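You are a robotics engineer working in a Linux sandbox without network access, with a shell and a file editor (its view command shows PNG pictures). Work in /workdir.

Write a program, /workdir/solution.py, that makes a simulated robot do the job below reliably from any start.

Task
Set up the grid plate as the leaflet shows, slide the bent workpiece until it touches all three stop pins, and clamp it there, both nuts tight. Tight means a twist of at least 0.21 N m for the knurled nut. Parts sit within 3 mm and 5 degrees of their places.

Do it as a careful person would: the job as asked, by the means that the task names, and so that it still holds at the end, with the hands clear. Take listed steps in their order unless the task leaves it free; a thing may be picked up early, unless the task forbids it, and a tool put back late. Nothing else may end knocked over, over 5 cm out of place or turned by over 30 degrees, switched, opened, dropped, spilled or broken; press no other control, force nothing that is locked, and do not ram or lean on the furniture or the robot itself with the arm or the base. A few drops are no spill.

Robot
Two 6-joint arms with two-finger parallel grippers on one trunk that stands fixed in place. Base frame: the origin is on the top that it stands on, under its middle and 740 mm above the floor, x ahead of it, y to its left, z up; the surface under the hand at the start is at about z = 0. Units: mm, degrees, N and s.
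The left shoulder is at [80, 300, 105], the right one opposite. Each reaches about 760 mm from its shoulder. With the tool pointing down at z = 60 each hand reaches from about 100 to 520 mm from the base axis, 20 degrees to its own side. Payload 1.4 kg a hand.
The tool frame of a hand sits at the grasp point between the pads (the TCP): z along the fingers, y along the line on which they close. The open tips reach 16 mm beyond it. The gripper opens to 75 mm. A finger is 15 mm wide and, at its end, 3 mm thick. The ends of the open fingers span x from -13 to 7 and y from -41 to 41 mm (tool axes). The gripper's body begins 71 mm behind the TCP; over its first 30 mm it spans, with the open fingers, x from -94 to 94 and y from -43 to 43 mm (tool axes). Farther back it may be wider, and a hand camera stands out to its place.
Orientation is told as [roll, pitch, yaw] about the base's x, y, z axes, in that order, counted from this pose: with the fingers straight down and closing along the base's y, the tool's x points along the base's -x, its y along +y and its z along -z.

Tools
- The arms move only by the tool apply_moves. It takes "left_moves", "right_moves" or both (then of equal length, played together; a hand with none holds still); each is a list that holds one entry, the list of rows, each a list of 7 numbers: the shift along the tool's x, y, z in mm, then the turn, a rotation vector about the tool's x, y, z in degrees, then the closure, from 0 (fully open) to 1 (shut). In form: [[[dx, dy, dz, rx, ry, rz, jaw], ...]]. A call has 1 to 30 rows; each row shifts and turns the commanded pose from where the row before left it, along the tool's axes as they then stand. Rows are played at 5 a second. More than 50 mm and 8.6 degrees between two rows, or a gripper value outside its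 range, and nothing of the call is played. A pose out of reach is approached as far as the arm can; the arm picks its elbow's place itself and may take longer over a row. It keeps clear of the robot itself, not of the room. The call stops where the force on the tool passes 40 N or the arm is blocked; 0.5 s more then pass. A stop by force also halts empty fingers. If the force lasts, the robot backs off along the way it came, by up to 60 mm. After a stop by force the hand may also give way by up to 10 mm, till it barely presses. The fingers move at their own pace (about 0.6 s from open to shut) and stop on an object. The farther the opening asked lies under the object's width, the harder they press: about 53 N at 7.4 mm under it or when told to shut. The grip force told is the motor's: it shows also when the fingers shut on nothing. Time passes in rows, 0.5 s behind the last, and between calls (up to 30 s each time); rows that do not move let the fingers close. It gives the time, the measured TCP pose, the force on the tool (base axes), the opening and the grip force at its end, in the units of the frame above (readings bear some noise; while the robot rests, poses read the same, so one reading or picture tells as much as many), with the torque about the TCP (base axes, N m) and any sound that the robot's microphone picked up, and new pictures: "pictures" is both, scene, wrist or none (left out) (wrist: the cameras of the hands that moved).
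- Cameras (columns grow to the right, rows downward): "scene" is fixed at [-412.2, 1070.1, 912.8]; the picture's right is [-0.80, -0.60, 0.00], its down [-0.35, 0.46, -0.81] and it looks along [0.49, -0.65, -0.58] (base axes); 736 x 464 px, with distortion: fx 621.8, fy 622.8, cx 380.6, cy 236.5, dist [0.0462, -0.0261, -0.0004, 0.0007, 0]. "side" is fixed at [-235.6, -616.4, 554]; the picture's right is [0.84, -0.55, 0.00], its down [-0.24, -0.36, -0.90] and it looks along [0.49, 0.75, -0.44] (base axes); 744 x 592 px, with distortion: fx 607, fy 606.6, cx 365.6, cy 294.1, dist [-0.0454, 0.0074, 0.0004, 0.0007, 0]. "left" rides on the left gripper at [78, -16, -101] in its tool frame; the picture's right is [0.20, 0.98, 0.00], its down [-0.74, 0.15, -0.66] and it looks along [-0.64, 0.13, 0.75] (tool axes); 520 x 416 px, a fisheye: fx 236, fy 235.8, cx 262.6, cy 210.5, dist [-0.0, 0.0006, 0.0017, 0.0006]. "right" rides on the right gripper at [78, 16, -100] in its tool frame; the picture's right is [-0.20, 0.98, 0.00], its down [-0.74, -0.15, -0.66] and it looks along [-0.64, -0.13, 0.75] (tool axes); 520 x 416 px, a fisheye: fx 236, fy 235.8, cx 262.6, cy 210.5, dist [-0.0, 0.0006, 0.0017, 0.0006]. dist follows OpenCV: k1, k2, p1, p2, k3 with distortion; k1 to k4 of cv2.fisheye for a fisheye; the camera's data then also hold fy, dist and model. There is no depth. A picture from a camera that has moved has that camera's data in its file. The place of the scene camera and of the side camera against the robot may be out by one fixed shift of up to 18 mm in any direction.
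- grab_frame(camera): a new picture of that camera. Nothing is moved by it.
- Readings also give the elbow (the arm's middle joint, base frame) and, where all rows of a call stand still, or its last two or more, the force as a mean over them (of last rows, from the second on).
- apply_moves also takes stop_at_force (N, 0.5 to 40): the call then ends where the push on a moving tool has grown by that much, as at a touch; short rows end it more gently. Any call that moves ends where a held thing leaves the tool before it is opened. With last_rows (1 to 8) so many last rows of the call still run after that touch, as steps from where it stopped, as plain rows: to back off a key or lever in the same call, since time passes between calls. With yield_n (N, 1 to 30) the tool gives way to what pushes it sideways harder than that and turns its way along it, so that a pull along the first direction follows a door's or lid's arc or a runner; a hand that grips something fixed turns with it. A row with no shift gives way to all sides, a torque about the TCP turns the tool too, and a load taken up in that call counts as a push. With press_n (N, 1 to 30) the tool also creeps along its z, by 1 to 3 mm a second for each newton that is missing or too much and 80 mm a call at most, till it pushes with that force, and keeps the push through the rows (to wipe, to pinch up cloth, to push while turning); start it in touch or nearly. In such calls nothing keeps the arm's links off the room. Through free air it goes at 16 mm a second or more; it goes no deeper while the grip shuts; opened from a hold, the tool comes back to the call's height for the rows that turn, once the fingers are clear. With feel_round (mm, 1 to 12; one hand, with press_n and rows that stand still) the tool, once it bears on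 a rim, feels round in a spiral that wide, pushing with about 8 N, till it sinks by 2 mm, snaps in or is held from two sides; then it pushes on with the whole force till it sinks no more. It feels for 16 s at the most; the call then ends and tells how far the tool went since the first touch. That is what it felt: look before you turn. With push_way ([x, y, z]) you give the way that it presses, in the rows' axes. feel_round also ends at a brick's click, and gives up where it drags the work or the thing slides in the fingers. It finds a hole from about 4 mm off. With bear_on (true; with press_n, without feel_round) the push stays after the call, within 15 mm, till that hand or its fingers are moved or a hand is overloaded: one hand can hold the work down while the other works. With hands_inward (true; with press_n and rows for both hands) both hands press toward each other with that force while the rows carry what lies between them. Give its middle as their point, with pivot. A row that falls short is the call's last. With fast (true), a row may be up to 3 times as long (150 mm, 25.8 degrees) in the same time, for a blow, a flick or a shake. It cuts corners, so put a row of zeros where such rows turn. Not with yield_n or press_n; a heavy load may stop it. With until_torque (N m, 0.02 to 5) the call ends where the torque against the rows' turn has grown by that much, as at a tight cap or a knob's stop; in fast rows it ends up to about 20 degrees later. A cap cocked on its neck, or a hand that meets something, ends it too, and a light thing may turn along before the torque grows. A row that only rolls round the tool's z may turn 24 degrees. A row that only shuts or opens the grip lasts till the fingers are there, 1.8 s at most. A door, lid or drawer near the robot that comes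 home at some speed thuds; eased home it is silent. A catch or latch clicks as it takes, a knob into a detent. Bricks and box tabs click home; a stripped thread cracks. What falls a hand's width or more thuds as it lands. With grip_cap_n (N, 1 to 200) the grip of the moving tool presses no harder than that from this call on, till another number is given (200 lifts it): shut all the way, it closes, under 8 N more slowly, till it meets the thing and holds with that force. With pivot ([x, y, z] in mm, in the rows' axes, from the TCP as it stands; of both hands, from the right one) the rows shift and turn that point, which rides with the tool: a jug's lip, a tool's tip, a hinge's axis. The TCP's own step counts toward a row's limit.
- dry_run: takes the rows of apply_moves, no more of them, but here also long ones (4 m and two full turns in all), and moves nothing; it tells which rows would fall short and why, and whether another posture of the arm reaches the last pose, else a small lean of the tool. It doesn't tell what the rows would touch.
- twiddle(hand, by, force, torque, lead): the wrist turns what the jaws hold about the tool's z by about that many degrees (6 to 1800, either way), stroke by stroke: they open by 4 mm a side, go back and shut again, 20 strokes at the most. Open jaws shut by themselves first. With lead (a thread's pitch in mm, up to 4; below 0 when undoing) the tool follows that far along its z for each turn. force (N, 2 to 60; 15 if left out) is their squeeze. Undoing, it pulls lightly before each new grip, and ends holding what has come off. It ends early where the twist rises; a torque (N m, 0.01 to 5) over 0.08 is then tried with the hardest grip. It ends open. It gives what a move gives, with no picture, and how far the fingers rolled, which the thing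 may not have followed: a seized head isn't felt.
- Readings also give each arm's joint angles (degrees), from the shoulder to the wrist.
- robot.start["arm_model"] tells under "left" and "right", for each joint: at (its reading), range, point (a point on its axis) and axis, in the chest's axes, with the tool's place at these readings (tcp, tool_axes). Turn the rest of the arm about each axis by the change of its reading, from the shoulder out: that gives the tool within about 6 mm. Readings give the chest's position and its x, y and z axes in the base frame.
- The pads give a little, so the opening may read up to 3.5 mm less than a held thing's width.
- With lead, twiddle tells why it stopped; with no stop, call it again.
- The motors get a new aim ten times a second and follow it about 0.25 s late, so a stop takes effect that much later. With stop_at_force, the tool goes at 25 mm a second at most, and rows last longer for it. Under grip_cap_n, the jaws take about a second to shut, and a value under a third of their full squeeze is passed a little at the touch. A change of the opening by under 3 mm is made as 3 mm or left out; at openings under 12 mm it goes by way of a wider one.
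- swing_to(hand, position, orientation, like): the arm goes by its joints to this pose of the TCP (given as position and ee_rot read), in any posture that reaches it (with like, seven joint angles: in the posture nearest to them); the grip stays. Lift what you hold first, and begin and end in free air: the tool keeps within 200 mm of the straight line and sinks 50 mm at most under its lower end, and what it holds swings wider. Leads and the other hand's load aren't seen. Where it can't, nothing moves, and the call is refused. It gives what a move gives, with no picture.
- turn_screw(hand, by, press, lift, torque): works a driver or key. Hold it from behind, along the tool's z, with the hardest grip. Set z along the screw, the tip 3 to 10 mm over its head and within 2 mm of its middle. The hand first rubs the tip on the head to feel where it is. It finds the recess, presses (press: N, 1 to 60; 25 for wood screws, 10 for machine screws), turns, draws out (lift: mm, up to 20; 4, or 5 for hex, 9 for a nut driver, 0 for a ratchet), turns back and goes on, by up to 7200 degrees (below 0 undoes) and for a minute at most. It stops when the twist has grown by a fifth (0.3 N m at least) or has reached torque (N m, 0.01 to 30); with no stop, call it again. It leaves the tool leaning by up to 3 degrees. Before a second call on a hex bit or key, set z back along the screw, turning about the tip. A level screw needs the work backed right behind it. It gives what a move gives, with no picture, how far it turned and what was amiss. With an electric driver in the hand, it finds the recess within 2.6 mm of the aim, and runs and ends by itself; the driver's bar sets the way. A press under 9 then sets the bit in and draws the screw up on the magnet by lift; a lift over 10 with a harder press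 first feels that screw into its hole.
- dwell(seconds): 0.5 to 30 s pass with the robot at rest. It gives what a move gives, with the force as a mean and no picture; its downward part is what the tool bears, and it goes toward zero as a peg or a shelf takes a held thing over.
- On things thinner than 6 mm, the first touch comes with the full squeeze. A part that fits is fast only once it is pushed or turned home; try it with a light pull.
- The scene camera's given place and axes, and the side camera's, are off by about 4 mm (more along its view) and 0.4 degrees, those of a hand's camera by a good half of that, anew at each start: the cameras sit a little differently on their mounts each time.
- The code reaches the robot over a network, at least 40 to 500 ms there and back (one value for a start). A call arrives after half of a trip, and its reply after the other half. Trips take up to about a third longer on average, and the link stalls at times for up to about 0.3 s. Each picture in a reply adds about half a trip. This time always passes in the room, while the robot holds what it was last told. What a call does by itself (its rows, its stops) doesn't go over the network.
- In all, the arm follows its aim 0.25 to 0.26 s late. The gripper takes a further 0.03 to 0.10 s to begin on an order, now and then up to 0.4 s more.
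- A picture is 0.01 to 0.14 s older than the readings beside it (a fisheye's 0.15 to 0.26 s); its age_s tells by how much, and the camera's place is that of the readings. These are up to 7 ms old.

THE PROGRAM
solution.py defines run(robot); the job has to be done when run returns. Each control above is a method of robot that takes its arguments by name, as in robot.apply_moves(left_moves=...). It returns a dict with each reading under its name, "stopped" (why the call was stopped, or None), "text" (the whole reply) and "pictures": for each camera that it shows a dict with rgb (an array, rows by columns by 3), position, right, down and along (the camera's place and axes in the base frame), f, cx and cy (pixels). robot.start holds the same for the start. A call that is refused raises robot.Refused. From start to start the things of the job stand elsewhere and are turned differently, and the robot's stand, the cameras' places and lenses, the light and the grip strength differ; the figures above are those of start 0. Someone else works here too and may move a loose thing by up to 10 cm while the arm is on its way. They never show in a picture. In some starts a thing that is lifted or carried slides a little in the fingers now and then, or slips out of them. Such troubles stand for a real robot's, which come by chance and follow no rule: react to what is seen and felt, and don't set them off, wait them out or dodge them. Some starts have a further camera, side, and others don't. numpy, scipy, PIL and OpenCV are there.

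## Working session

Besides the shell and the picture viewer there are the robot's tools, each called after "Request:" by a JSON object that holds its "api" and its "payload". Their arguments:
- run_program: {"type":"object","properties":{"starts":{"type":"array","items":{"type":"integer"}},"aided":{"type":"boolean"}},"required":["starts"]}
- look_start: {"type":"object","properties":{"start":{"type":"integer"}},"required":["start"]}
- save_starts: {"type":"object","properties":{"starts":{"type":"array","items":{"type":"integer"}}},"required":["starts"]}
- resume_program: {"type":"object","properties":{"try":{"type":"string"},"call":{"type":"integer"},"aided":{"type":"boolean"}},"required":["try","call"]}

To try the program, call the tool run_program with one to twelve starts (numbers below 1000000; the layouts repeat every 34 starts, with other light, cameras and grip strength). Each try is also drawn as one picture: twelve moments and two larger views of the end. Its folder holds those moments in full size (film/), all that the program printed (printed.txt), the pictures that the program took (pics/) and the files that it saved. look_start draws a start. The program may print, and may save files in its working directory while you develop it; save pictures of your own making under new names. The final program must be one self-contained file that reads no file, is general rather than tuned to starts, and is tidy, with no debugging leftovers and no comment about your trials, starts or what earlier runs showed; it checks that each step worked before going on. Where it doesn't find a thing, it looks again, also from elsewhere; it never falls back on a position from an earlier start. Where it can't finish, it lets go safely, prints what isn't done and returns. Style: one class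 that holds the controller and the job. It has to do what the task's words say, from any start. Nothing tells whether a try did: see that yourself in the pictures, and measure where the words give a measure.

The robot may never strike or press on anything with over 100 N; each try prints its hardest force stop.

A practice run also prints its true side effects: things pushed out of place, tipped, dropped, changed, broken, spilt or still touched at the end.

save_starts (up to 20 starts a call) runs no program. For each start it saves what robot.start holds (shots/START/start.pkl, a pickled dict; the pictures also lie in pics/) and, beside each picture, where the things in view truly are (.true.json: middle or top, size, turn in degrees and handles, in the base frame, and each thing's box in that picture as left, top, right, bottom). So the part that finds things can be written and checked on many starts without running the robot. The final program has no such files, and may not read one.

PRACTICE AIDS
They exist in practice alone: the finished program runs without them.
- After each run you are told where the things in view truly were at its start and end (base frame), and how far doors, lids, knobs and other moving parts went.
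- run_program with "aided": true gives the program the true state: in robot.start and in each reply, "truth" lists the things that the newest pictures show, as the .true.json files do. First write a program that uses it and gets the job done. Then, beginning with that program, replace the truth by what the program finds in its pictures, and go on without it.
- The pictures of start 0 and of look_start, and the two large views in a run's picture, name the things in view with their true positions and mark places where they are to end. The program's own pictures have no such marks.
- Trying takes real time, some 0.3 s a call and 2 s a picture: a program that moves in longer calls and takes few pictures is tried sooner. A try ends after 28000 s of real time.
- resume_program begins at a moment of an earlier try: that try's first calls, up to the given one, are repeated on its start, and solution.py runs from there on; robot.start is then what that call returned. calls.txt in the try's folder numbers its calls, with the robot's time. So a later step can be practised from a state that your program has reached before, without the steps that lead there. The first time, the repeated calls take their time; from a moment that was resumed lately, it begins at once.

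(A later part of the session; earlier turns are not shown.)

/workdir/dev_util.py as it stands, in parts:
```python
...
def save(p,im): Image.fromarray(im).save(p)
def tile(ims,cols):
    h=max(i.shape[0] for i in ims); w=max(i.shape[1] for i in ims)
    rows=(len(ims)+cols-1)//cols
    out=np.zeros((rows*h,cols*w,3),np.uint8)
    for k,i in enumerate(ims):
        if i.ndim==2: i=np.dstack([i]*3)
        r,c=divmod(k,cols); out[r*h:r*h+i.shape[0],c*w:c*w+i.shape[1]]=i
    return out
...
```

View /workdir/runs/057_start7007/film.png

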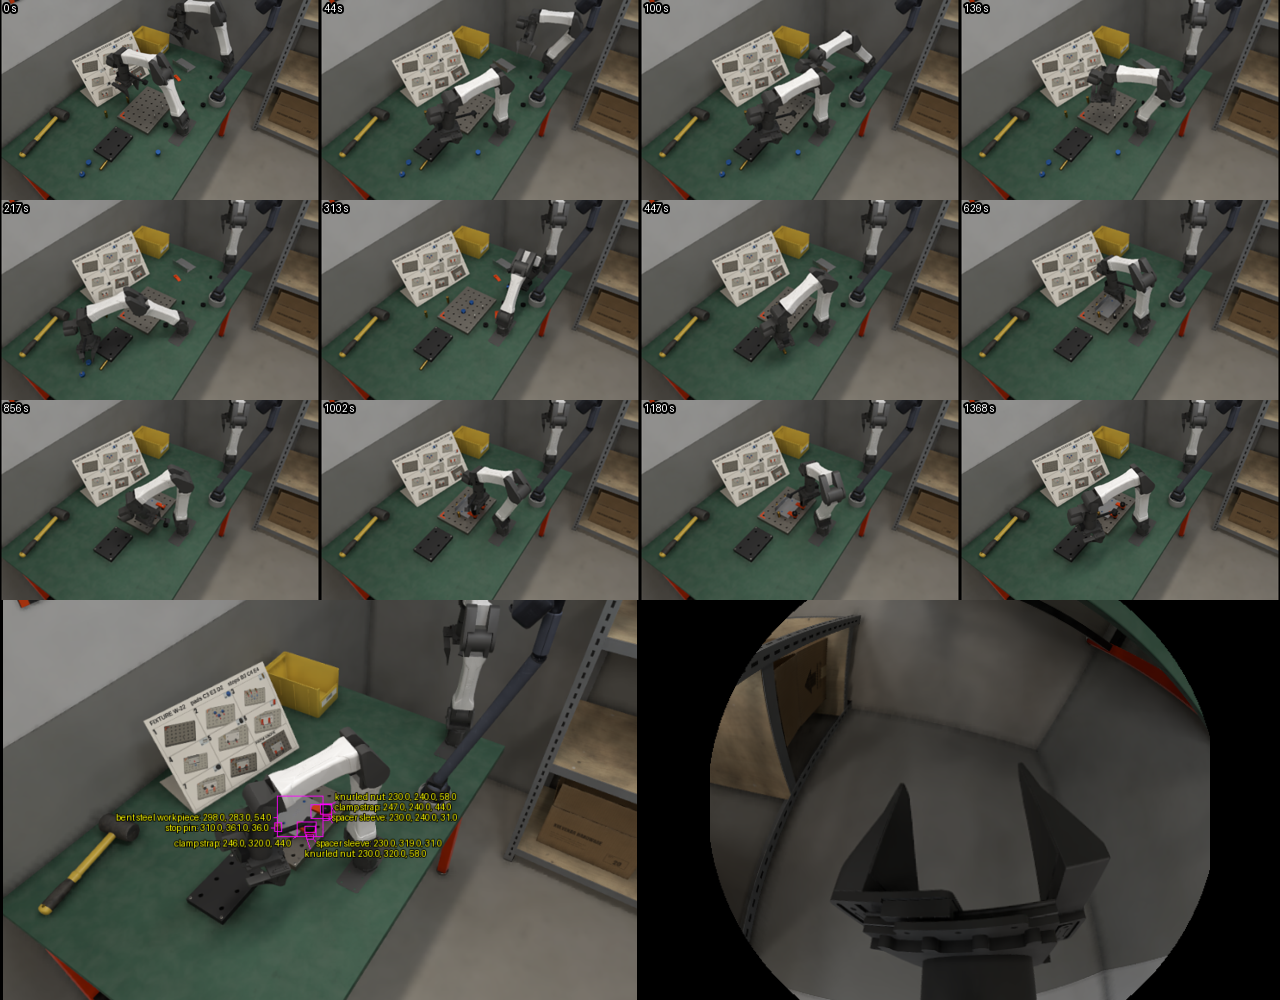

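Request:
{"api": "run_program", "payload": {"starts": [7012,7013,7014,7015,7016,7017]}}

```text
start 7012: the program ran to its end; ended at 1173 s after 523 calls; force stops 0; side effects: none; picture: runs/058_start7012/film.png
truly, at the start (base frame, mm): rest pad middle [440.0, 343.0, 15.0], turned 91.0 degrees; rest pad middle [192.0, 370.0, 15.0], turned 116.0 degrees; rest pad middle [434.0, 92.0, 15.0], turned 129.0 degrees; stop pin middle [410.0, 401.0, 28.0], turned -159.0 degrees; stop pin middle [235.0, 475.0, 28.0], turned -22.0 degrees; stop pin middle [136.0, 206.0, 28.0], turned -15.0 degrees; bent steel workpiece middle [472.0, -234.0, 17.0], turned -27.0 degrees; spacer sleeve middle [441.0, -76.0, 9.0], turned -119.0 degrees; clamp strap middle [282.0, -217.0, 5.0], turned 109.0 degrees; spacer sleeve middle [147.0, -232.0, 9.0], turned 5.0 degrees; clamp strap middle [366.0, -357.0, 5.0], turned 127.0 degrees; knurled nut middle [139.0, 153.0, 9.0], turned 16.0 degrees; knurled nut middle [270.0, -117.0, 9.0], turned 60.0 degrees; leaflet middle [605.0, 88.0, 133.0], turned -79.0 degrees; parts bin middle [640.0, -420.0, 63.0], turned -87.0 degrees; rubber mallet middle [680.0, 520.0, 29.0], turned -82.0 degrees
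truly, at the end (base frame, mm): rest pad middle [310.0, 120.0, 23.0], turned 45.0 degrees; rest pad middle [310.0, 40.0, 23.0], turned 117.0 degrees; rest pad middle [270.0, 80.0, 23.0], turned -132.0 degrees; stop pin middle [351.0, 40.0, 36.0], turned 154.0 degrees; stop pin middle [310.0, 161.0, 36.0], turned -124.0 degrees; stop pin middle [351.0, 120.0, 36.0], turned -59.0 degrees; bent steel workpiece middle [298.0, 83.0, 54.0], turned -90.0 degrees; spacer sleeve middle [230.0, 119.0, 31.0], turned -72.0 degrees; clamp strap middle [247.0, 41.0, 44.0], turned -89.0 degrees; spacer sleeve middle [230.0, 40.0, 31.0], turned -176.0 degrees; clamp strap middle [247.0, 121.0, 44.0], turned -90.0 degrees; knurled nut middle [230.0, 120.0, 58.0], turned 1.0 degrees; knurled nut middle [230.0, 40.0, 58.0], turned -7.0 degrees
The workpiece is clamped against its three pins and both nuts are tight.

start 7013: the program ran to its end; ended at 1658 s after 872 calls; force stops 0; side effects: none; picture: runs/058_start7013/film.png
truly, at the start (base frame, mm): rest pad middle [277.0, 362.0, 15.0], turned 53.0 degrees; rest pad middle [134.0, 297.0, 15.0], turned -146.0 degrees; rest pad middle [432.0, 219.0, 15.0], turned -7.0 degrees; stop pin middle [474.0, 308.0, 28.0], turned -95.0 degrees; stop pin middle [232.0, 420.0, 28.0], turned 150.0 degrees; stop pin middle [475.0, 515.0, 28.0], turned 111.0 degrees; bent steel workpiece middle [139.0, -86.0, 17.0], turned 82.0 degrees; spacer sleeve middle [386.0, -233.0, 9.0], turned 148.0 degrees; clamp strap middle [260.0, -41.0, 5.0], turned 101.0 degrees; spacer sleeve middle [494.0, -211.0, 9.0], turned -174.0 degrees; clamp strap middle [296.0, -105.0, 5.0], turned 169.0 degrees; knurled nut middle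 [414.0, -90.0, 9.0], turned -78.0 degrees; knurled nut middle [255.0, -177.0, 9.0], turned 8.0 degrees; parts bin middle [640.0, -320.0, 63.0], turned -87.0 degrees; leaflet middle [606.0, 43.0, 133.0], turned -90.0 degrees; rubber mallet middle [680.0, 620.0, 29.0], turned -82.0 degrees
truly, at the end (base frame, mm): rest pad middle [310.0, 140.0, 23.0], turned -38.0 degrees; stop pin middle [310.0, 261.0, 36.0], turned -149.0 degrees; stop pin middle [351.0, 140.0, 36.0], turned 91.0 degrees; stop pin middle [351.0, 220.0, 36.0], turned 124.0 degrees; bent steel workpiece middle [298.0, 183.0, 54.0], turned -90.0 degrees; spacer sleeve middle [230.0, 140.0, 31.0], turned -47.0 degrees; clamp strap middle [247.0, 140.0, 44.0], turned -89.0 degrees; spacer sleeve middle [231.0, 220.0, 31.0], turned -114.0 degrees; clamp strap middle [247.0, 220.0, 44.0], turned -91.0 degrees; knurled nut middle [230.0, 220.0, 58.0], turned -2.0 degrees; knurled nut middle [230.0, 140.0, 58.0], turned 24.0 degrees
The workpiece is clamped against its three pins and both nuts are tight.

start 7014: the program ran to its end; ended at 1182 s after 567 calls; force stops 0; side effects: none; picture: runs/058_start7014/film.png
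truly, at the start (base frame, mm): rest pad middle [436.0, 401.0, 15.0], turned -125.0 degrees; rest pad middle [142.0, 181.0, 15.0], turned 132.0 degrees; rest pad middle [136.0, 387.0, 15.0], turned -66.0 degrees; stop pin middle [404.0, 305.0, 28.0], turned 6.0 degrees; stop pin middle [201.0, 308.0, 8.0], turned -171.0 degrees; stop pin middle [132.0, 257.0, 28.0], turned -2.0 degrees; bent steel workpiece middle [418.0, -220.0, 17.0], turned -117.0 degrees; spacer sleeve middle [197.0, -311.0, 9.0], turned 125.0 degrees; clamp strap middle [276.0, -95.0, 5.0], turned 32.0 degrees; spacer sleeve middle [457.0, 11.0, 9.0], turned -102.0 degrees; clamp strap middle [201.0, -185.0, 5.0], turned -140.0 degrees; knurled nut middle [156.0, 96.0, 9.0], turned -94.0 degrees; knurled nut middle [137.0, -110.0, 9.0], turned 82.0 degrees; parts bin middle [640.0, -370.0, 63.0], turned -87.0 degrees; leaflet middle [641.0, 137.0, 133.0], turned -83.0 degrees; rubber mallet middle [680.0, 570.0, 29.0], turned -82.0 degrees
truly, at the end (base frame, mm): rest pad middle [310.0, 90.0, 23.0], turned 174.0 degrees; rest pad middle [310.0, 170.0, 23.0], turned 103.0 degrees; rest pad middle [270.0, 130.0, 23.0], turned -96.0 degrees; stop pin middle [310.0, 211.0, 36.0], turned -34.0 degrees; stop pin middle [351.0, 90.0, 36.0], turned 171.0 degrees; stop pin middle [351.0, 170.0, 36.0], turned -79.0 degrees; bent steel workpiece middle [298.0, 133.0, 54.0], turned -90.0 degrees; spacer sleeve middle [230.0, 91.0, 31.0], turned 5.0 degrees; clamp strap middle [246.0, 90.0, 44.0], turned -91.0 degrees; spacer sleeve middle [230.0, 171.0, 31.0], turned -102.0 degrees; clamp strap middle [247.0, 170.0, 44.0], turned -92.0 degrees; knurled nut middle [230.0, 170.0, 58.0], turned -64.0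 degrees; knurled nut middle [230.0, 90.0, 58.0], turned 115.0 degrees
The workpiece is clamped against its three pins and both nuts are tight.

start 7015: the program ran to its end; ended at 1312 s after 617 calls; force stops 0; side effects: none; picture: runs/058_start7015/film.png
truly, at the start (base frame, mm): rest pad middle [41.0, 69.0, 15.0], turned -120.0 degrees; rest pad middle [508.0, -69.0, 15.0], turned -67.0 degrees; rest pad middle [378.0, 40.0, 15.0], turned 33.0 degrees; stop pin middle [158.0, 221.0, 28.0], turned 112.0 degrees; stop pin middle [346.0, 73.0, 28.0], turned 171.0 degrees; stop pin middle [183.0, -118.0, 28.0], turned 138.0 degrees; bent steel workpiece middle [349.0, -401.0, 17.0], turned -69.0 degrees; spacer sleeve middle [604.0, -226.0, 9.0], turned -160.0 degrees; clamp strap middle [664.0, -272.0, 5.0], turned 17.0 degrees; spacer sleeve middle [735.0, -387.0, 9.0], turned 124.0 degrees; clamp strap middle [621.0, -344.0, 5.0], turned 105.0 degrees; knurled nut middle [596.0, -472.0, 9.0], turned 61.0 degrees; knurled nut middle [251.0, -280.0, 9.0], turned -162.0 degrees; rubber mallet middle [325.0, 424.0, 29.0], turned -37.0 degrees; leaflet middle [593.0, 81.0, 133.0], turned -55.0 degrees
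truly, at the end (base frame, mm): rest pad middle [346.0, -177.0, 23.0], turned 165.0 degrees; rest pad middle [346.0, -120.0, 23.0], turned -66.0 degrees; rest pad middle [403.0, -177.0, 23.0], turned -12.0 degrees; stop pin middle [375.0, -91.0, 36.0], turned 64.0 degrees; stop pin middle [432.0, -148.0, 36.0], turned 152.0 degrees; stop pin middle [318.0, -91.0, 36.0], turned 95.0 degrees; bent steel workpiece middle [364.0, -155.0, 54.0], turned -45.0 degrees; spacer sleeve middle [290.0, -176.0, 31.0], turned -147.0 degrees; clamp strap middle [301.0, -165.0, 44.0], turned -43.0 degrees; spacer sleeve middle [346.0, -233.0, 31.0], turned 136.0 degrees; clamp strap middle [358.0, -221.0, 44.0], turned -44.0 degrees; knurled nut middle [346.0, -233.0, 58.0], turned 77.0 degrees; knurled nut middle [290.0, -177.0, 58.0], turned -141.0 degrees; rubber mallet middle [325.0, 424.0, 29.0], turned -37.0 degrees
The workpiece is clamped against its three pins and both nuts are tight.

start 7016: the program ran to its end; ended at 1344 s after 572 calls; force stops 0; side effects: none; picture: runs/058_start7016/film.png
truly, at the start (base frame, mm): rest pad middle [270.0, 220.0, 23.0], turned 45.0 degrees; rest pad middle [166.0, 338.0, 15.0], turned 168.0 degrees; rest pad middle [283.0, 624.0, 15.0], turned -137.0 degrees; stop pin middle [113.0, 456.0, 28.0], turned -12.0 degrees; stop pin middle [440.0, 595.0, 28.0], turned 59.0 degrees; stop pin middle [134.0, 205.0, 8.0], turned 66.0 degrees; bent steel workpiece middle [449.0, -74.0, 17.0], turned -95.0 degrees; spacer sleeve middle [340.0, -151.0, 9.0], turned -159.0 degrees; clamp strap middle [100.0, 39.0, 5.0], turned 9.0 degrees; spacer sleeve middle [472.0, 237.0, 9.0], turned -117.0 degrees; clamp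 strap middle [182.0, -274.0, 5.0], turned -152.0 degrees; knurled nut middle [196.0, -49.0, 9.0], turned -168.0 degrees; knurled nut middle [102.0, -76.0, 9.0], turned -44.0 degrees; parts bin middle [640.0, -320.0, 63.0], turned -87.0 degrees; leaflet middle [637.0, 141.0, 133.0], turned -90.0 degrees; rubber mallet middle [680.0, 620.0, 29.0], turned -82.0 degrees
truly, at the end (base frame, mm): rest pad middle [310.0, 220.0, 23.0], turned 44.0 degrees; rest pad middle [270.0, 180.0, 23.0], turned 48.0 degrees; rest pad middle [310.0, 140.0, 23.0], turned 147.0 degrees; stop pin middle [351.0, 140.0, 36.0], turned -168.0 degrees; stop pin middle [351.0, 220.0, 36.0], turned 13.0 degrees; stop pin middle [310.0, 261.0, 36.0], turned 177.0 degrees; bent steel workpiece middle [298.0, 183.0, 54.0], turned -90.0 degrees; spacer sleeve middle [230.0, 220.0, 31.0], turned -69.0 degrees; clamp strap middle [247.0, 141.0, 44.0], turned -89.0 degrees; spacer sleeve middle [230.0, 140.0, 31.0], turned -133.0 degrees; clamp strap middle [246.0, 220.0, 44.0], turned -90.0 degrees; knurled nut middle [230.0, 220.0, 58.0], turned -134.0 degrees; knurled nut middle [230.0, 140.0, 58.0], turned 20.0 degrees
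The workpiece is clamped against its three pins and both nuts are tight.

start 7017: the program ran to its end; ended at 1639 s after 657 calls; force stops 0; side effects: none; picture: runs/058_start7017/film.png
truly, at the start (base frame, mm): rest pad middle [113.0, 572.0, 15.0], turned 152.0 degrees; rest pad middle [249.0, 610.0, 15.0], turned 154.0 degrees; rest pad middle [134.0, 160.0, 15.0], turned 82.0 degrees; stop pin middle [424.0, 499.0, 28.0], turned -104.0 degrees; stop pin middle [152.0, 307.0, 28.0], turned -172.0 degrees; stop pin middle [344.0, 368.0, 28.0], turned 20.0 degrees; bent steel workpiece middle [448.0, -72.0, 17.0], turned -1.0 degrees; spacer sleeve middle [130.0, 232.0, 9.0], turned -126.0 degrees; clamp strap middle [445.0, 39.0, 5.0], turned 15.0 degrees; spacer sleeve middle [321.0, -19.0, 9.0], turned 141.0 degrees; clamp strap middle [400.0, -281.0, 5.0], turned 55.0 degrees; knurled nut middle [321.0, -127.0, 9.0], turned -180.0 degrees; knurled nut middle [451.0, -168.0, 9.0], turned 56.0 degrees; leaflet middle [617.0, 216.0, 133.0], turned -89.0 degrees; parts bin middle [640.0, -320.0, 63.0], turned -87.0 degrees; rubber mallet middle [680.0, 620.0, 29.0], turned -82.0 degrees
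truly, at the end (base frame, mm): rest pad middle [270.0, 180.0, 23.0], turned 47.0 degrees; rest pad middle [310.0, 140.0, 23.0], turned 64.0 degrees; rest pad middle [310.0, 220.0, 23.0], turned 129.0 degrees; stop pin middle [351.0, 140.0, 36.0], turned -168.0 degrees; stop pin middle [351.0, 220.0, 36.0], turned 10.0 degrees; stop pin middle [310.0, 261.0, 36.0], turned -11.0 degrees; bent steel workpiece middle [298.0, 183.0, 54.0], turned -90.0 degrees; spacer sleeve middle [230.0, 221.0, 31.0], turned -171.0 degrees; clamp strap middle [246.0, 140.0, 44.0], turned -91.0 degrees; spacer sleeve middle [230.0, 141.0, 31.0], turned -82.0 degrees; clamp strap middle [247.0, 220.0, 44.0], turned -91.0 degrees; knurled nut middle [230.0, 220.0, 58.0], turned -99.0 degrees; knurled nut middle [230.0, 140.0, 58.0], turned 64.0 degrees
The workpiece is clamped against its three pins and both nuts are tight.
```

```bash
cd /workdir; ls runs/058_start7013; head -c 1500 runs/058_start7013/calls.txt; echo; tail -5 runs/058_start7013/calls.txt | cut -c1-400; for r in runs/057_* runs/058_*; do echo "$r: $(cat $r/printed.txt | tr '\n' ' ' | cut -c1-200)"; done; cmp solution.py tmp/final_b.py && echo same
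```

```text
calls.txt
film
film.png
pics
printed.txt
solution.py
1 4.7 s apply_moves
2 8.3 s apply_moves
3 9.5 s apply_moves
4 9.6 s grab_frame
5 11.9 s apply_moves
6 12.0 s grab_frame
7 15.2 s apply_moves
8 15.3 s grab_frame
9 17.8 s apply_moves
10 17.9 s grab_frame
11 24.6 s apply_moves
12 27.0 s apply_moves
13 27.1 s grab_frame
14 30.6 s apply_moves
15 30.7 s grab_frame
16 37.3 s apply_moves
17 41.0 s apply_moves
18 41.1 s grab_frame
19 43.4 s apply_moves
20 43.5 s grab_frame
21 46.7 s apply_moves
22 46.8 s grab_frame
23 49.3 s apply_moves
24 49.4 s grab_frame
25 56.2 s apply_moves
26 58.6 s apply_moves
27 58.7 s grab_frame
28 62.2 s apply_moves
29 62.3 s grab_frame
30 81.1 s apply_moves
31 81.2 s grab_frame
32 86.7 s apply_moves
33 86.8 s grab_frame
34 94.5 s apply_moves
35 96.5 s apply_moves
36 96.6 s grab_frame
37 100.0 s apply_moves
38 100.1 s grab_frame
39 107.9 s apply_moves
40 108.9 s apply_moves
41 115.6 s apply_moves
42 117.6 s apply_moves
43 117.7 s grab_frame
44 125.0 s apply_moves
45 125.1 s grab_frame
46 129.8 s apply_moves
47 129.8 s grab_frame
48 133.2 s apply_moves
49 133.3 s grab_frame
50 165.8 s apply_moves
51 165.9 s grab_frame
52 177.7 s apply_moves
53 179.7 s apply_moves
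54 179.8 s grab_frame
55 181.8 s apply_moves
56 182.6 s apply_moves
57 184.4 s apply_moves
58 185.9 s apply_moves
59 190.0 s apply_moves
60 190.1 s grab_frame
61 191.7 s apply_moves
62 192.5 s apply_moves
63 193.3 s apply_moves
64 194.1 s apply_moves
65 195.7 s apply_moves
66 196.7 s apply_moves
67 198.3 s apply_moves
68 200.1 s apply_moves
69 200.2
868 1650.8 s apply_moves
869 1650.9 s grab_frame
870 1654.5 s apply_moves
871 1654.5 s grab_frame
872 1658.1 s apply_moves
runs/057_start7006: The workpiece is clamped against its three pins and both nuts are tight. 
runs/057_start7007: The workpiece is clamped against its three pins and both nuts are tight. 
runs/057_start7008: The workpiece is clamped against its three pins and both nuts are tight. 
runs/057_start7009: The workpiece is clamped against its three pins and both nuts are tight. 
runs/057_start7010: The workpiece is clamped against its three pins and both nuts are tight. 
runs/057_start7011: The workpiece is clamped against its three pins and both nuts are tight. 
runs/058_start7012: The workpiece is clamped against its three pins and both nuts are tight. 
runs/058_start7013: The workpiece is clamped against its three pins and both nuts are tight. 
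runs/058_start7014: The workpiece is clamped against its three pins and both nuts are tight. 
runs/058_start7015: The workpiece is clamped against its three pins and both nuts are tight. 
runs/058_start7016: The workpiece is clamped against its three pins and both nuts are tight. 
runs/058_start7017: The workpiece is clamped against its three pins and both nuts are tight. 
same
```

View /workdir/runs/058_start7013/film.png

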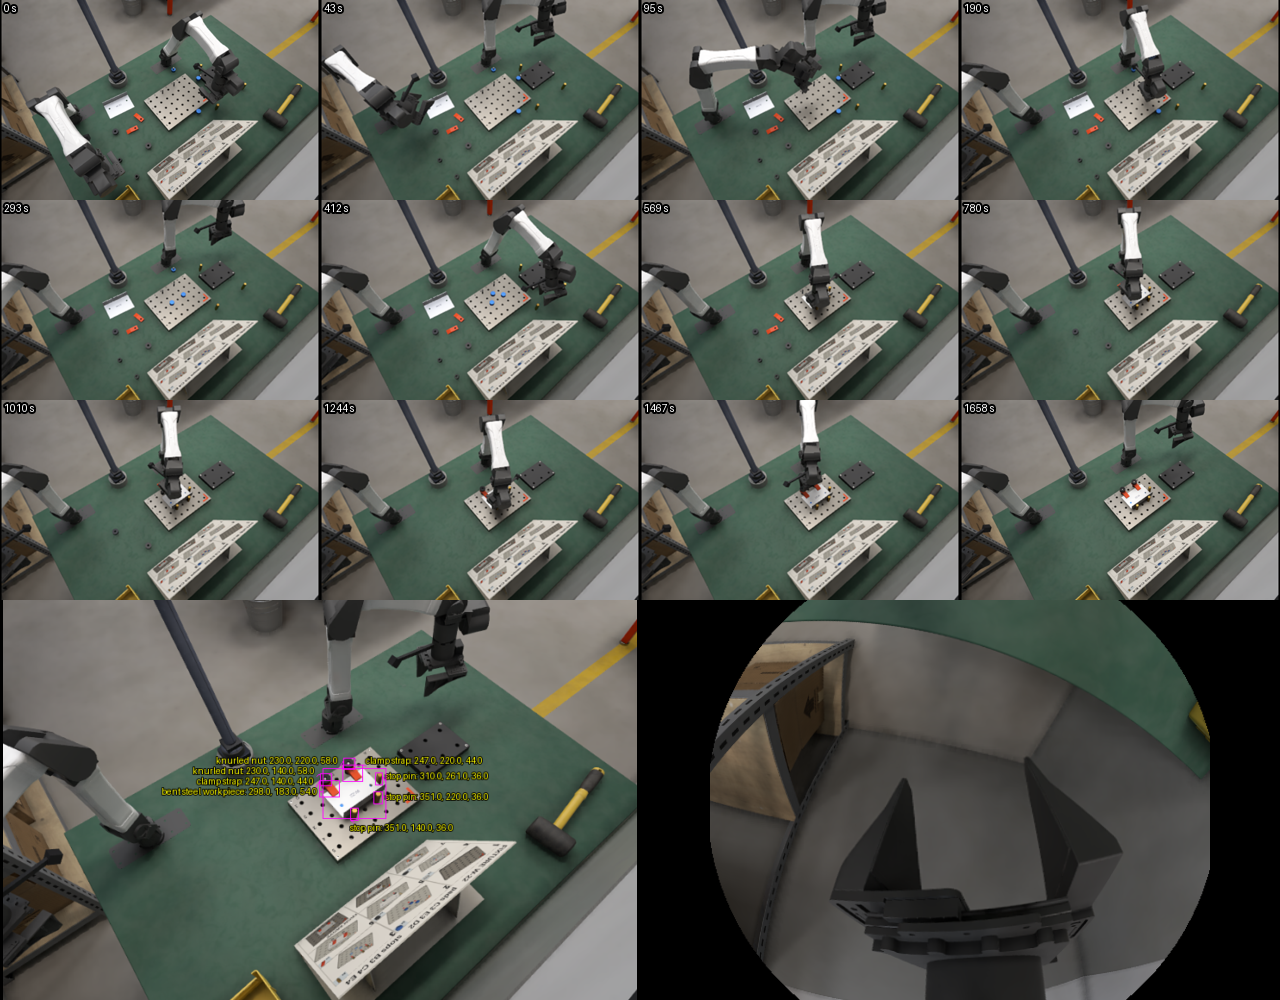

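```bash
cd /workdir && ls runs/058_start7013/pics/*.png | wc -l; cat > tmp/sheet.py <<'EOF'
import sys,glob,cv2,numpy as np
from dev_util import tile,save
run,lo,hi,step=sys.argv[1],int(sys.argv[2]),int(sys.argv[3]),int(sys.argv[4])
T={int(l.split()[0]):float(l.split()[1]) for l in open(f'runs/{run}/calls.txt') if l.split()[0].isdigit()}
P=[p for p in sorted(glob.glob(f'runs/{run}/pics/*.png')) if lo<=T.get(int(p.split('/')[-1][:3]),0)<=hi][::step]; ims=[]
for p in P:
    im=cv2.imread(p)[...,::-1].astype(np.float32); im=(255*np.clip(im/np.percentile(im,99.5),0,1)**.7).astype(np.uint8)
    im=cv2.resize(im[40:360,100:420],(190,190),interpolation=cv2.INTER_AREA).copy(); n=int(p.split('/')[-1][:3])
    cv2.putText(im,f"{n} {T.get(n,0):.0f}s {p.split('_')[-1][0]}",(3,12),0,.42,(255,255,0)); ims.append(im)
print(len(ims)); save(sys.argv[5],tile(ims,10))
EOF
PYTHONPATH=. python tmp/sheet.py 058_start7013 560 1660 2 tmp/s13.png; for r in runs/057_* runs/058_*; do echo "$r $(awk '{print $4}' $r/calls.txt | sort | uniq -c | tr '\n' ' ')"; done
```

```text
116
runs/057_start7006     442 apply_moves       3 dry_run     102 grab_frame 
runs/057_start7007     488 apply_moves     154 dry_run     109 grab_frame 
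runs/057_start7008     468 apply_moves     130 dry_run     112 grab_frame 
runs/057_start7009     422 apply_moves      24 dry_run      90 grab_frame 
runs/057_start7010     468 apply_moves      21 dry_run     107 grab_frame 
runs/057_start7011     483 apply_moves      23 dry_run     101 grab_frame 
runs/058_start7012     426 apply_moves       4 dry_run      93 grab_frame 
runs/058_start7013     745 apply_moves      15 dry_run     112 grab_frame 
runs/058_start7014     426 apply_moves      49 dry_run      92 grab_frame 
runs/058_start7015     498 apply_moves       6 dry_run     113 grab_frame 
runs/058_start7016     456 apply_moves      10 dry_run     106 grab_frame 
runs/058_start7017     483 apply_moves      64 dry_run     110 grab_frame Traceback (most recent call last):
  File "/workdir/tmp/sheet.py", line 1, in <module>
    import sys,glob,cv2,numpy as np
ModuleNotFoundError: No module named 'cv2'
```

```bash
cd /workdir && PYTHONPATH=.:$PYTHONPATH python tmp/sheet.py 058_start7013 560 1660 1 tmp/s13.png
```

```text
57
```

View /workdir/tmp/s13.png

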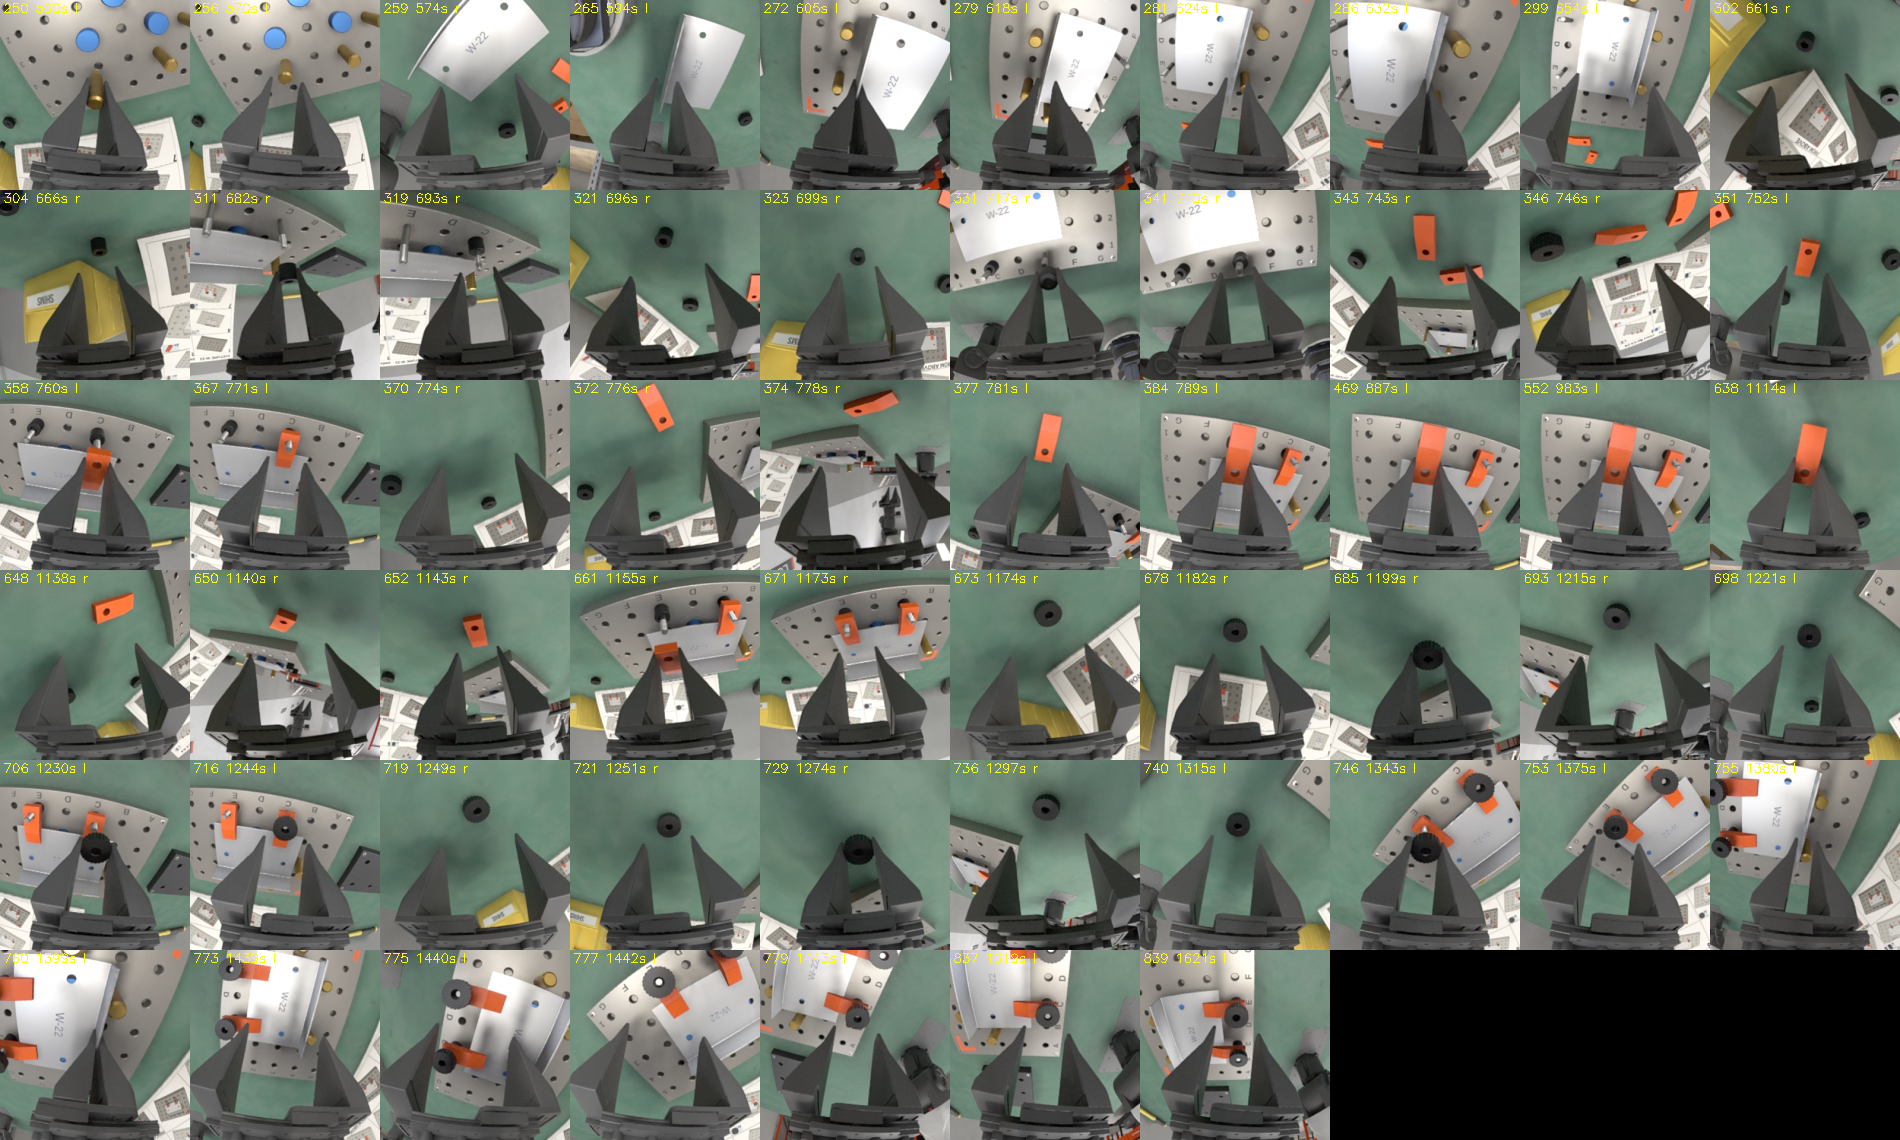

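```bash
cd /workdir && sed -i 's/(190,190)/(158,158)/; s/tile(ims,10)/tile(ims,12)/' tmp/sheet.py && for r in runs/057_* runs/058_*; do n=${r##*start}; PYTHONPATH=.:$PYTHONPATH python tmp/sheet.py ${r#runs/} 130 3000 1 tmp/s$n.png; done
```

```text
84
88
93
70
87
82
74
92
72
92
87
92
```

View /workdir/tmp/s7006.png

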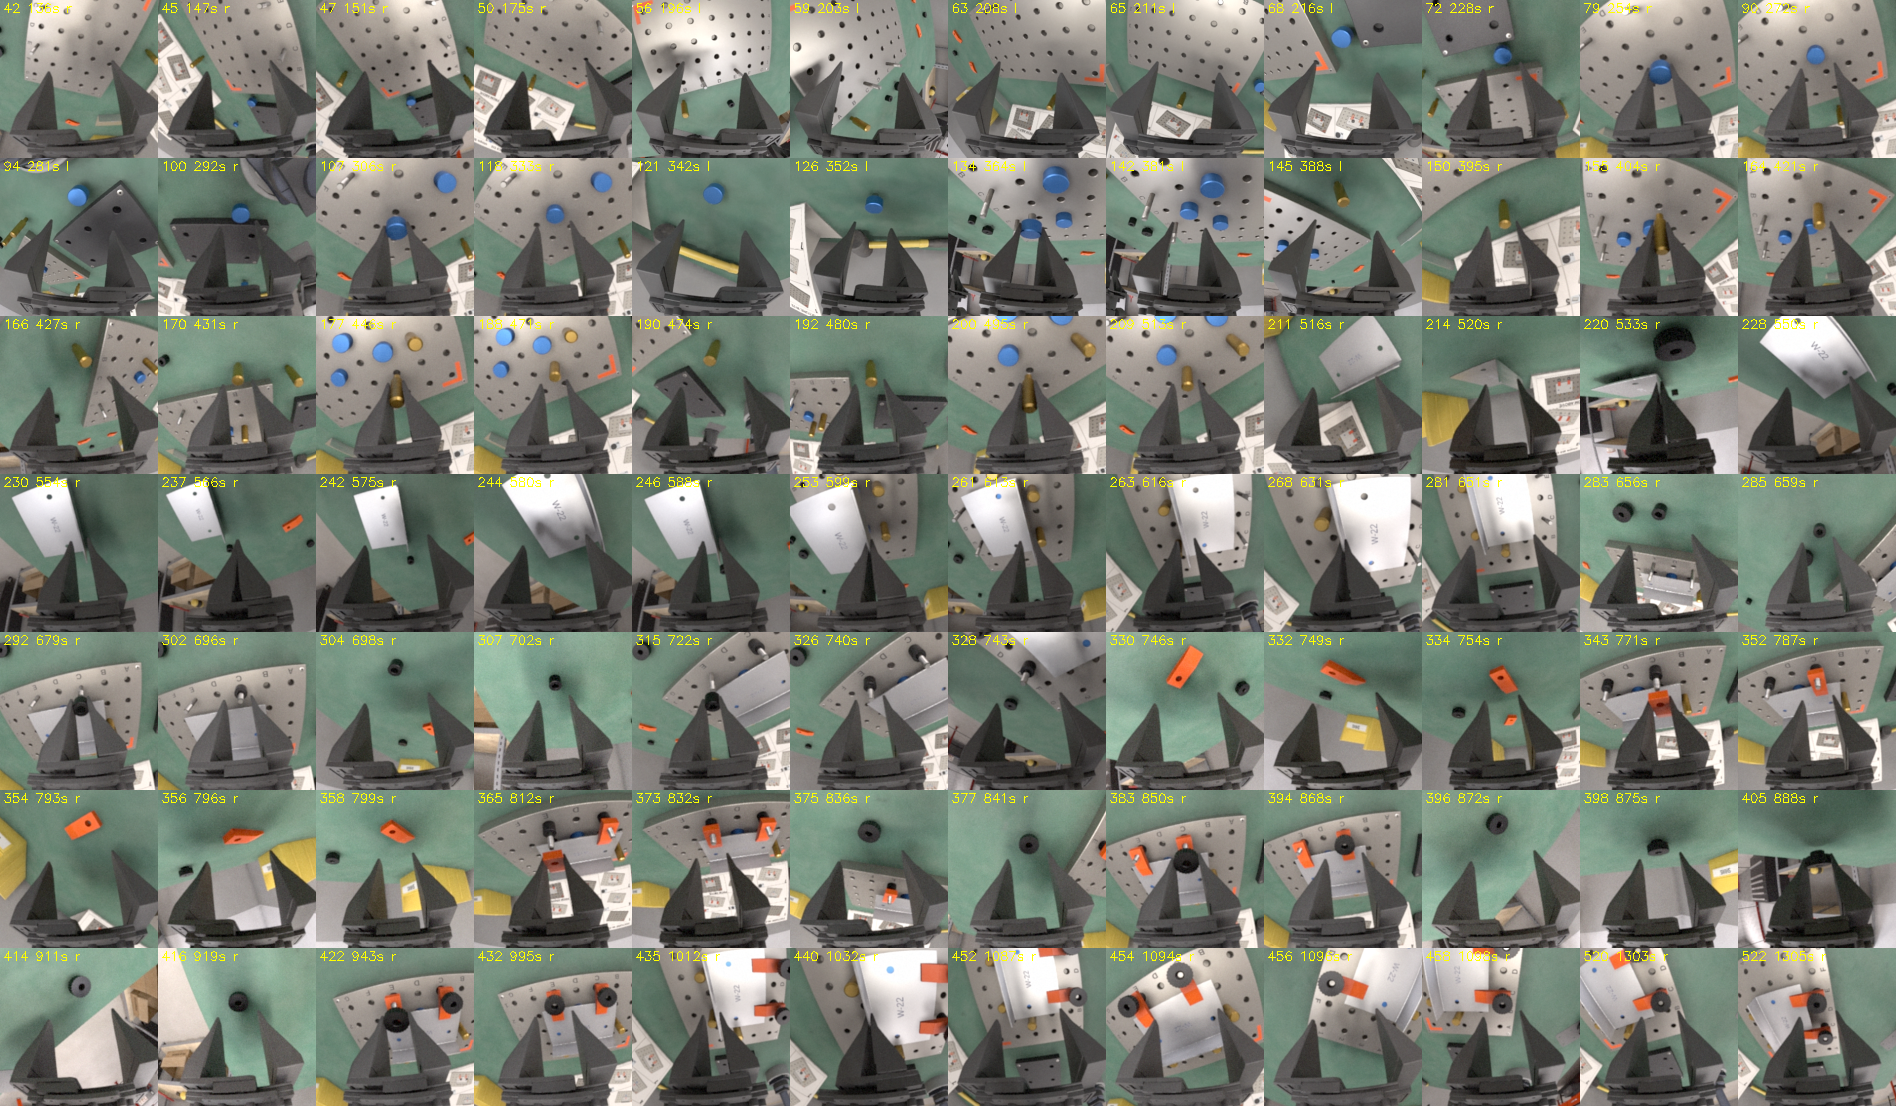

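View /workdir/tmp/s7007.png

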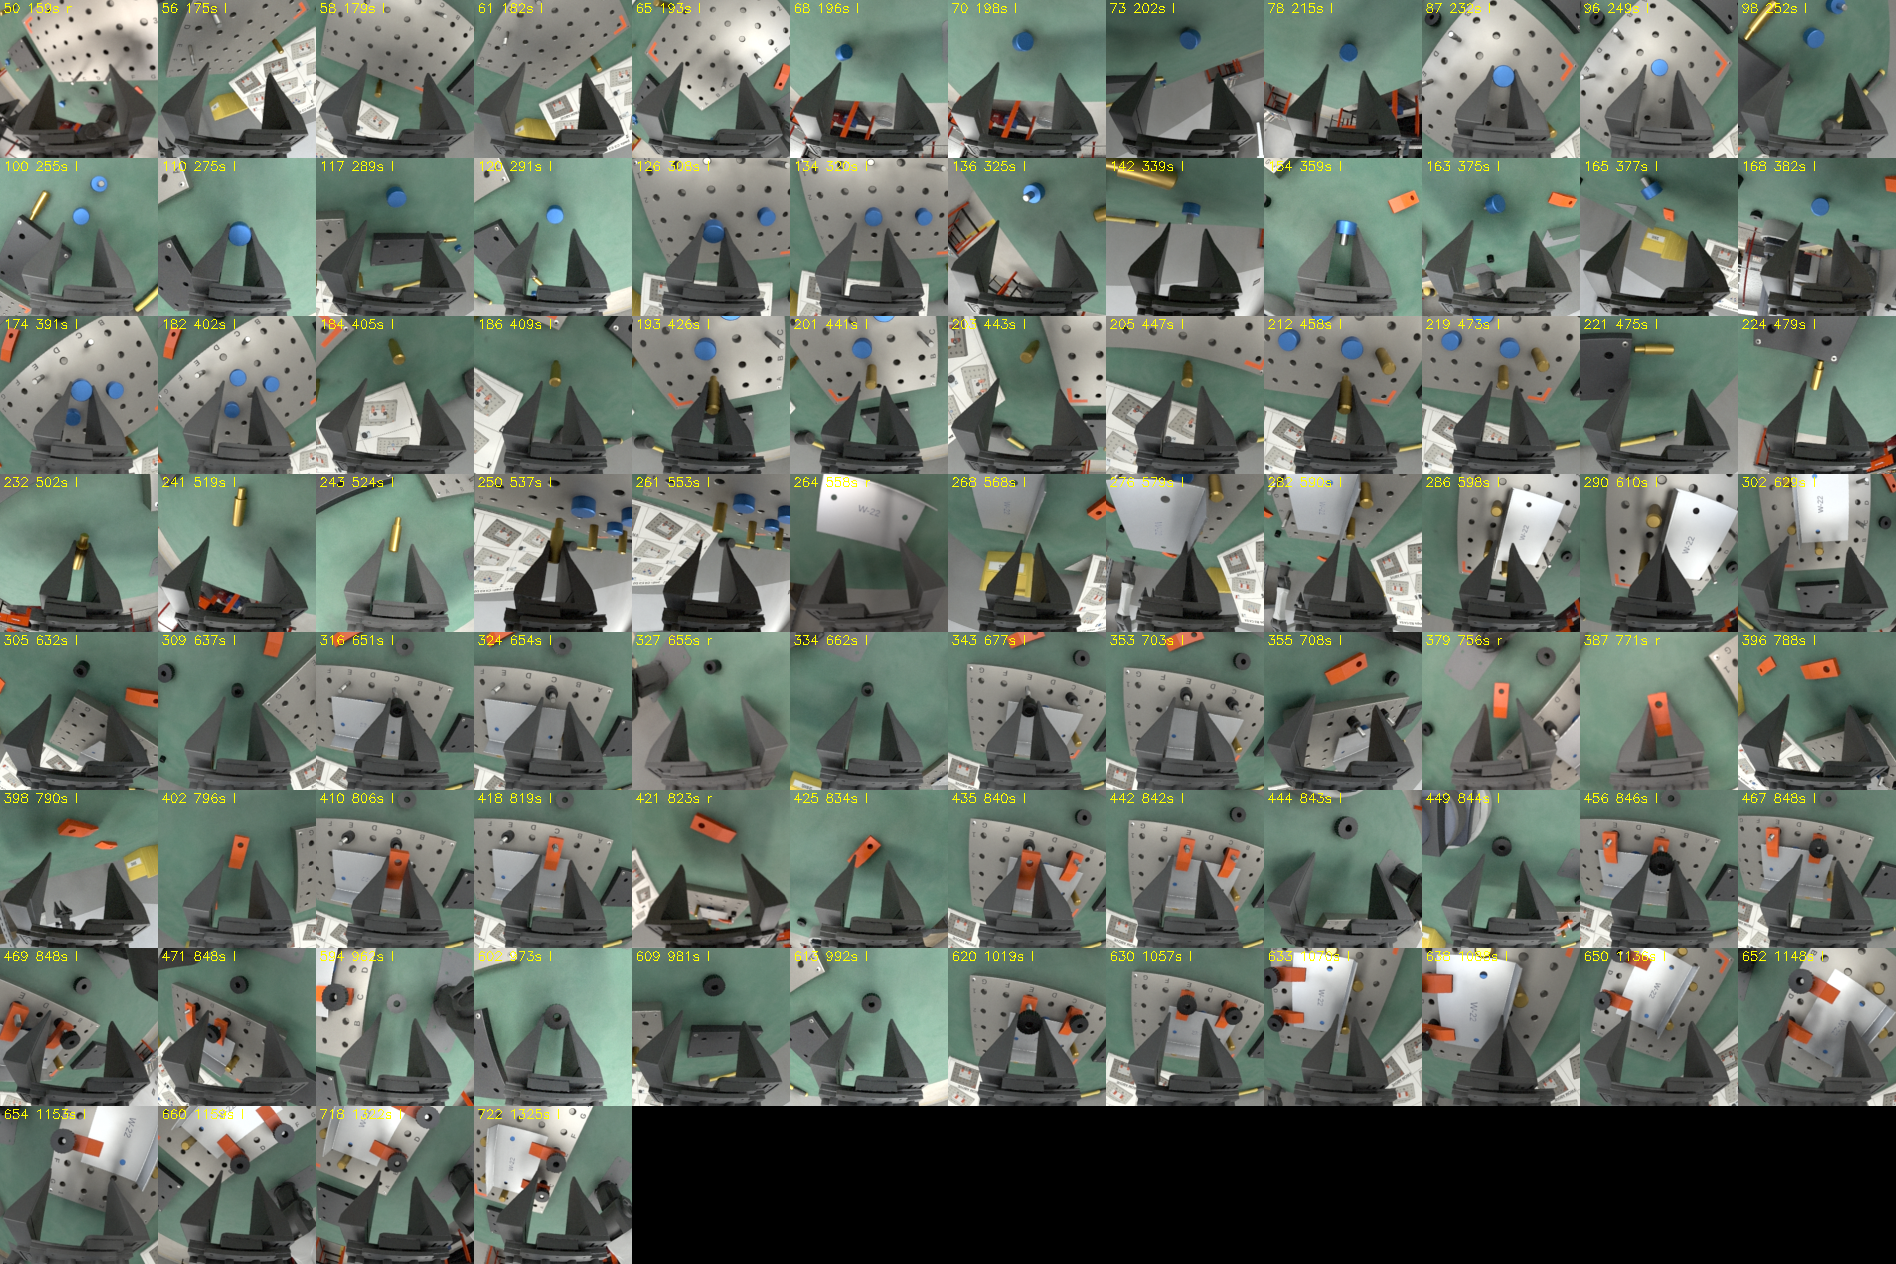

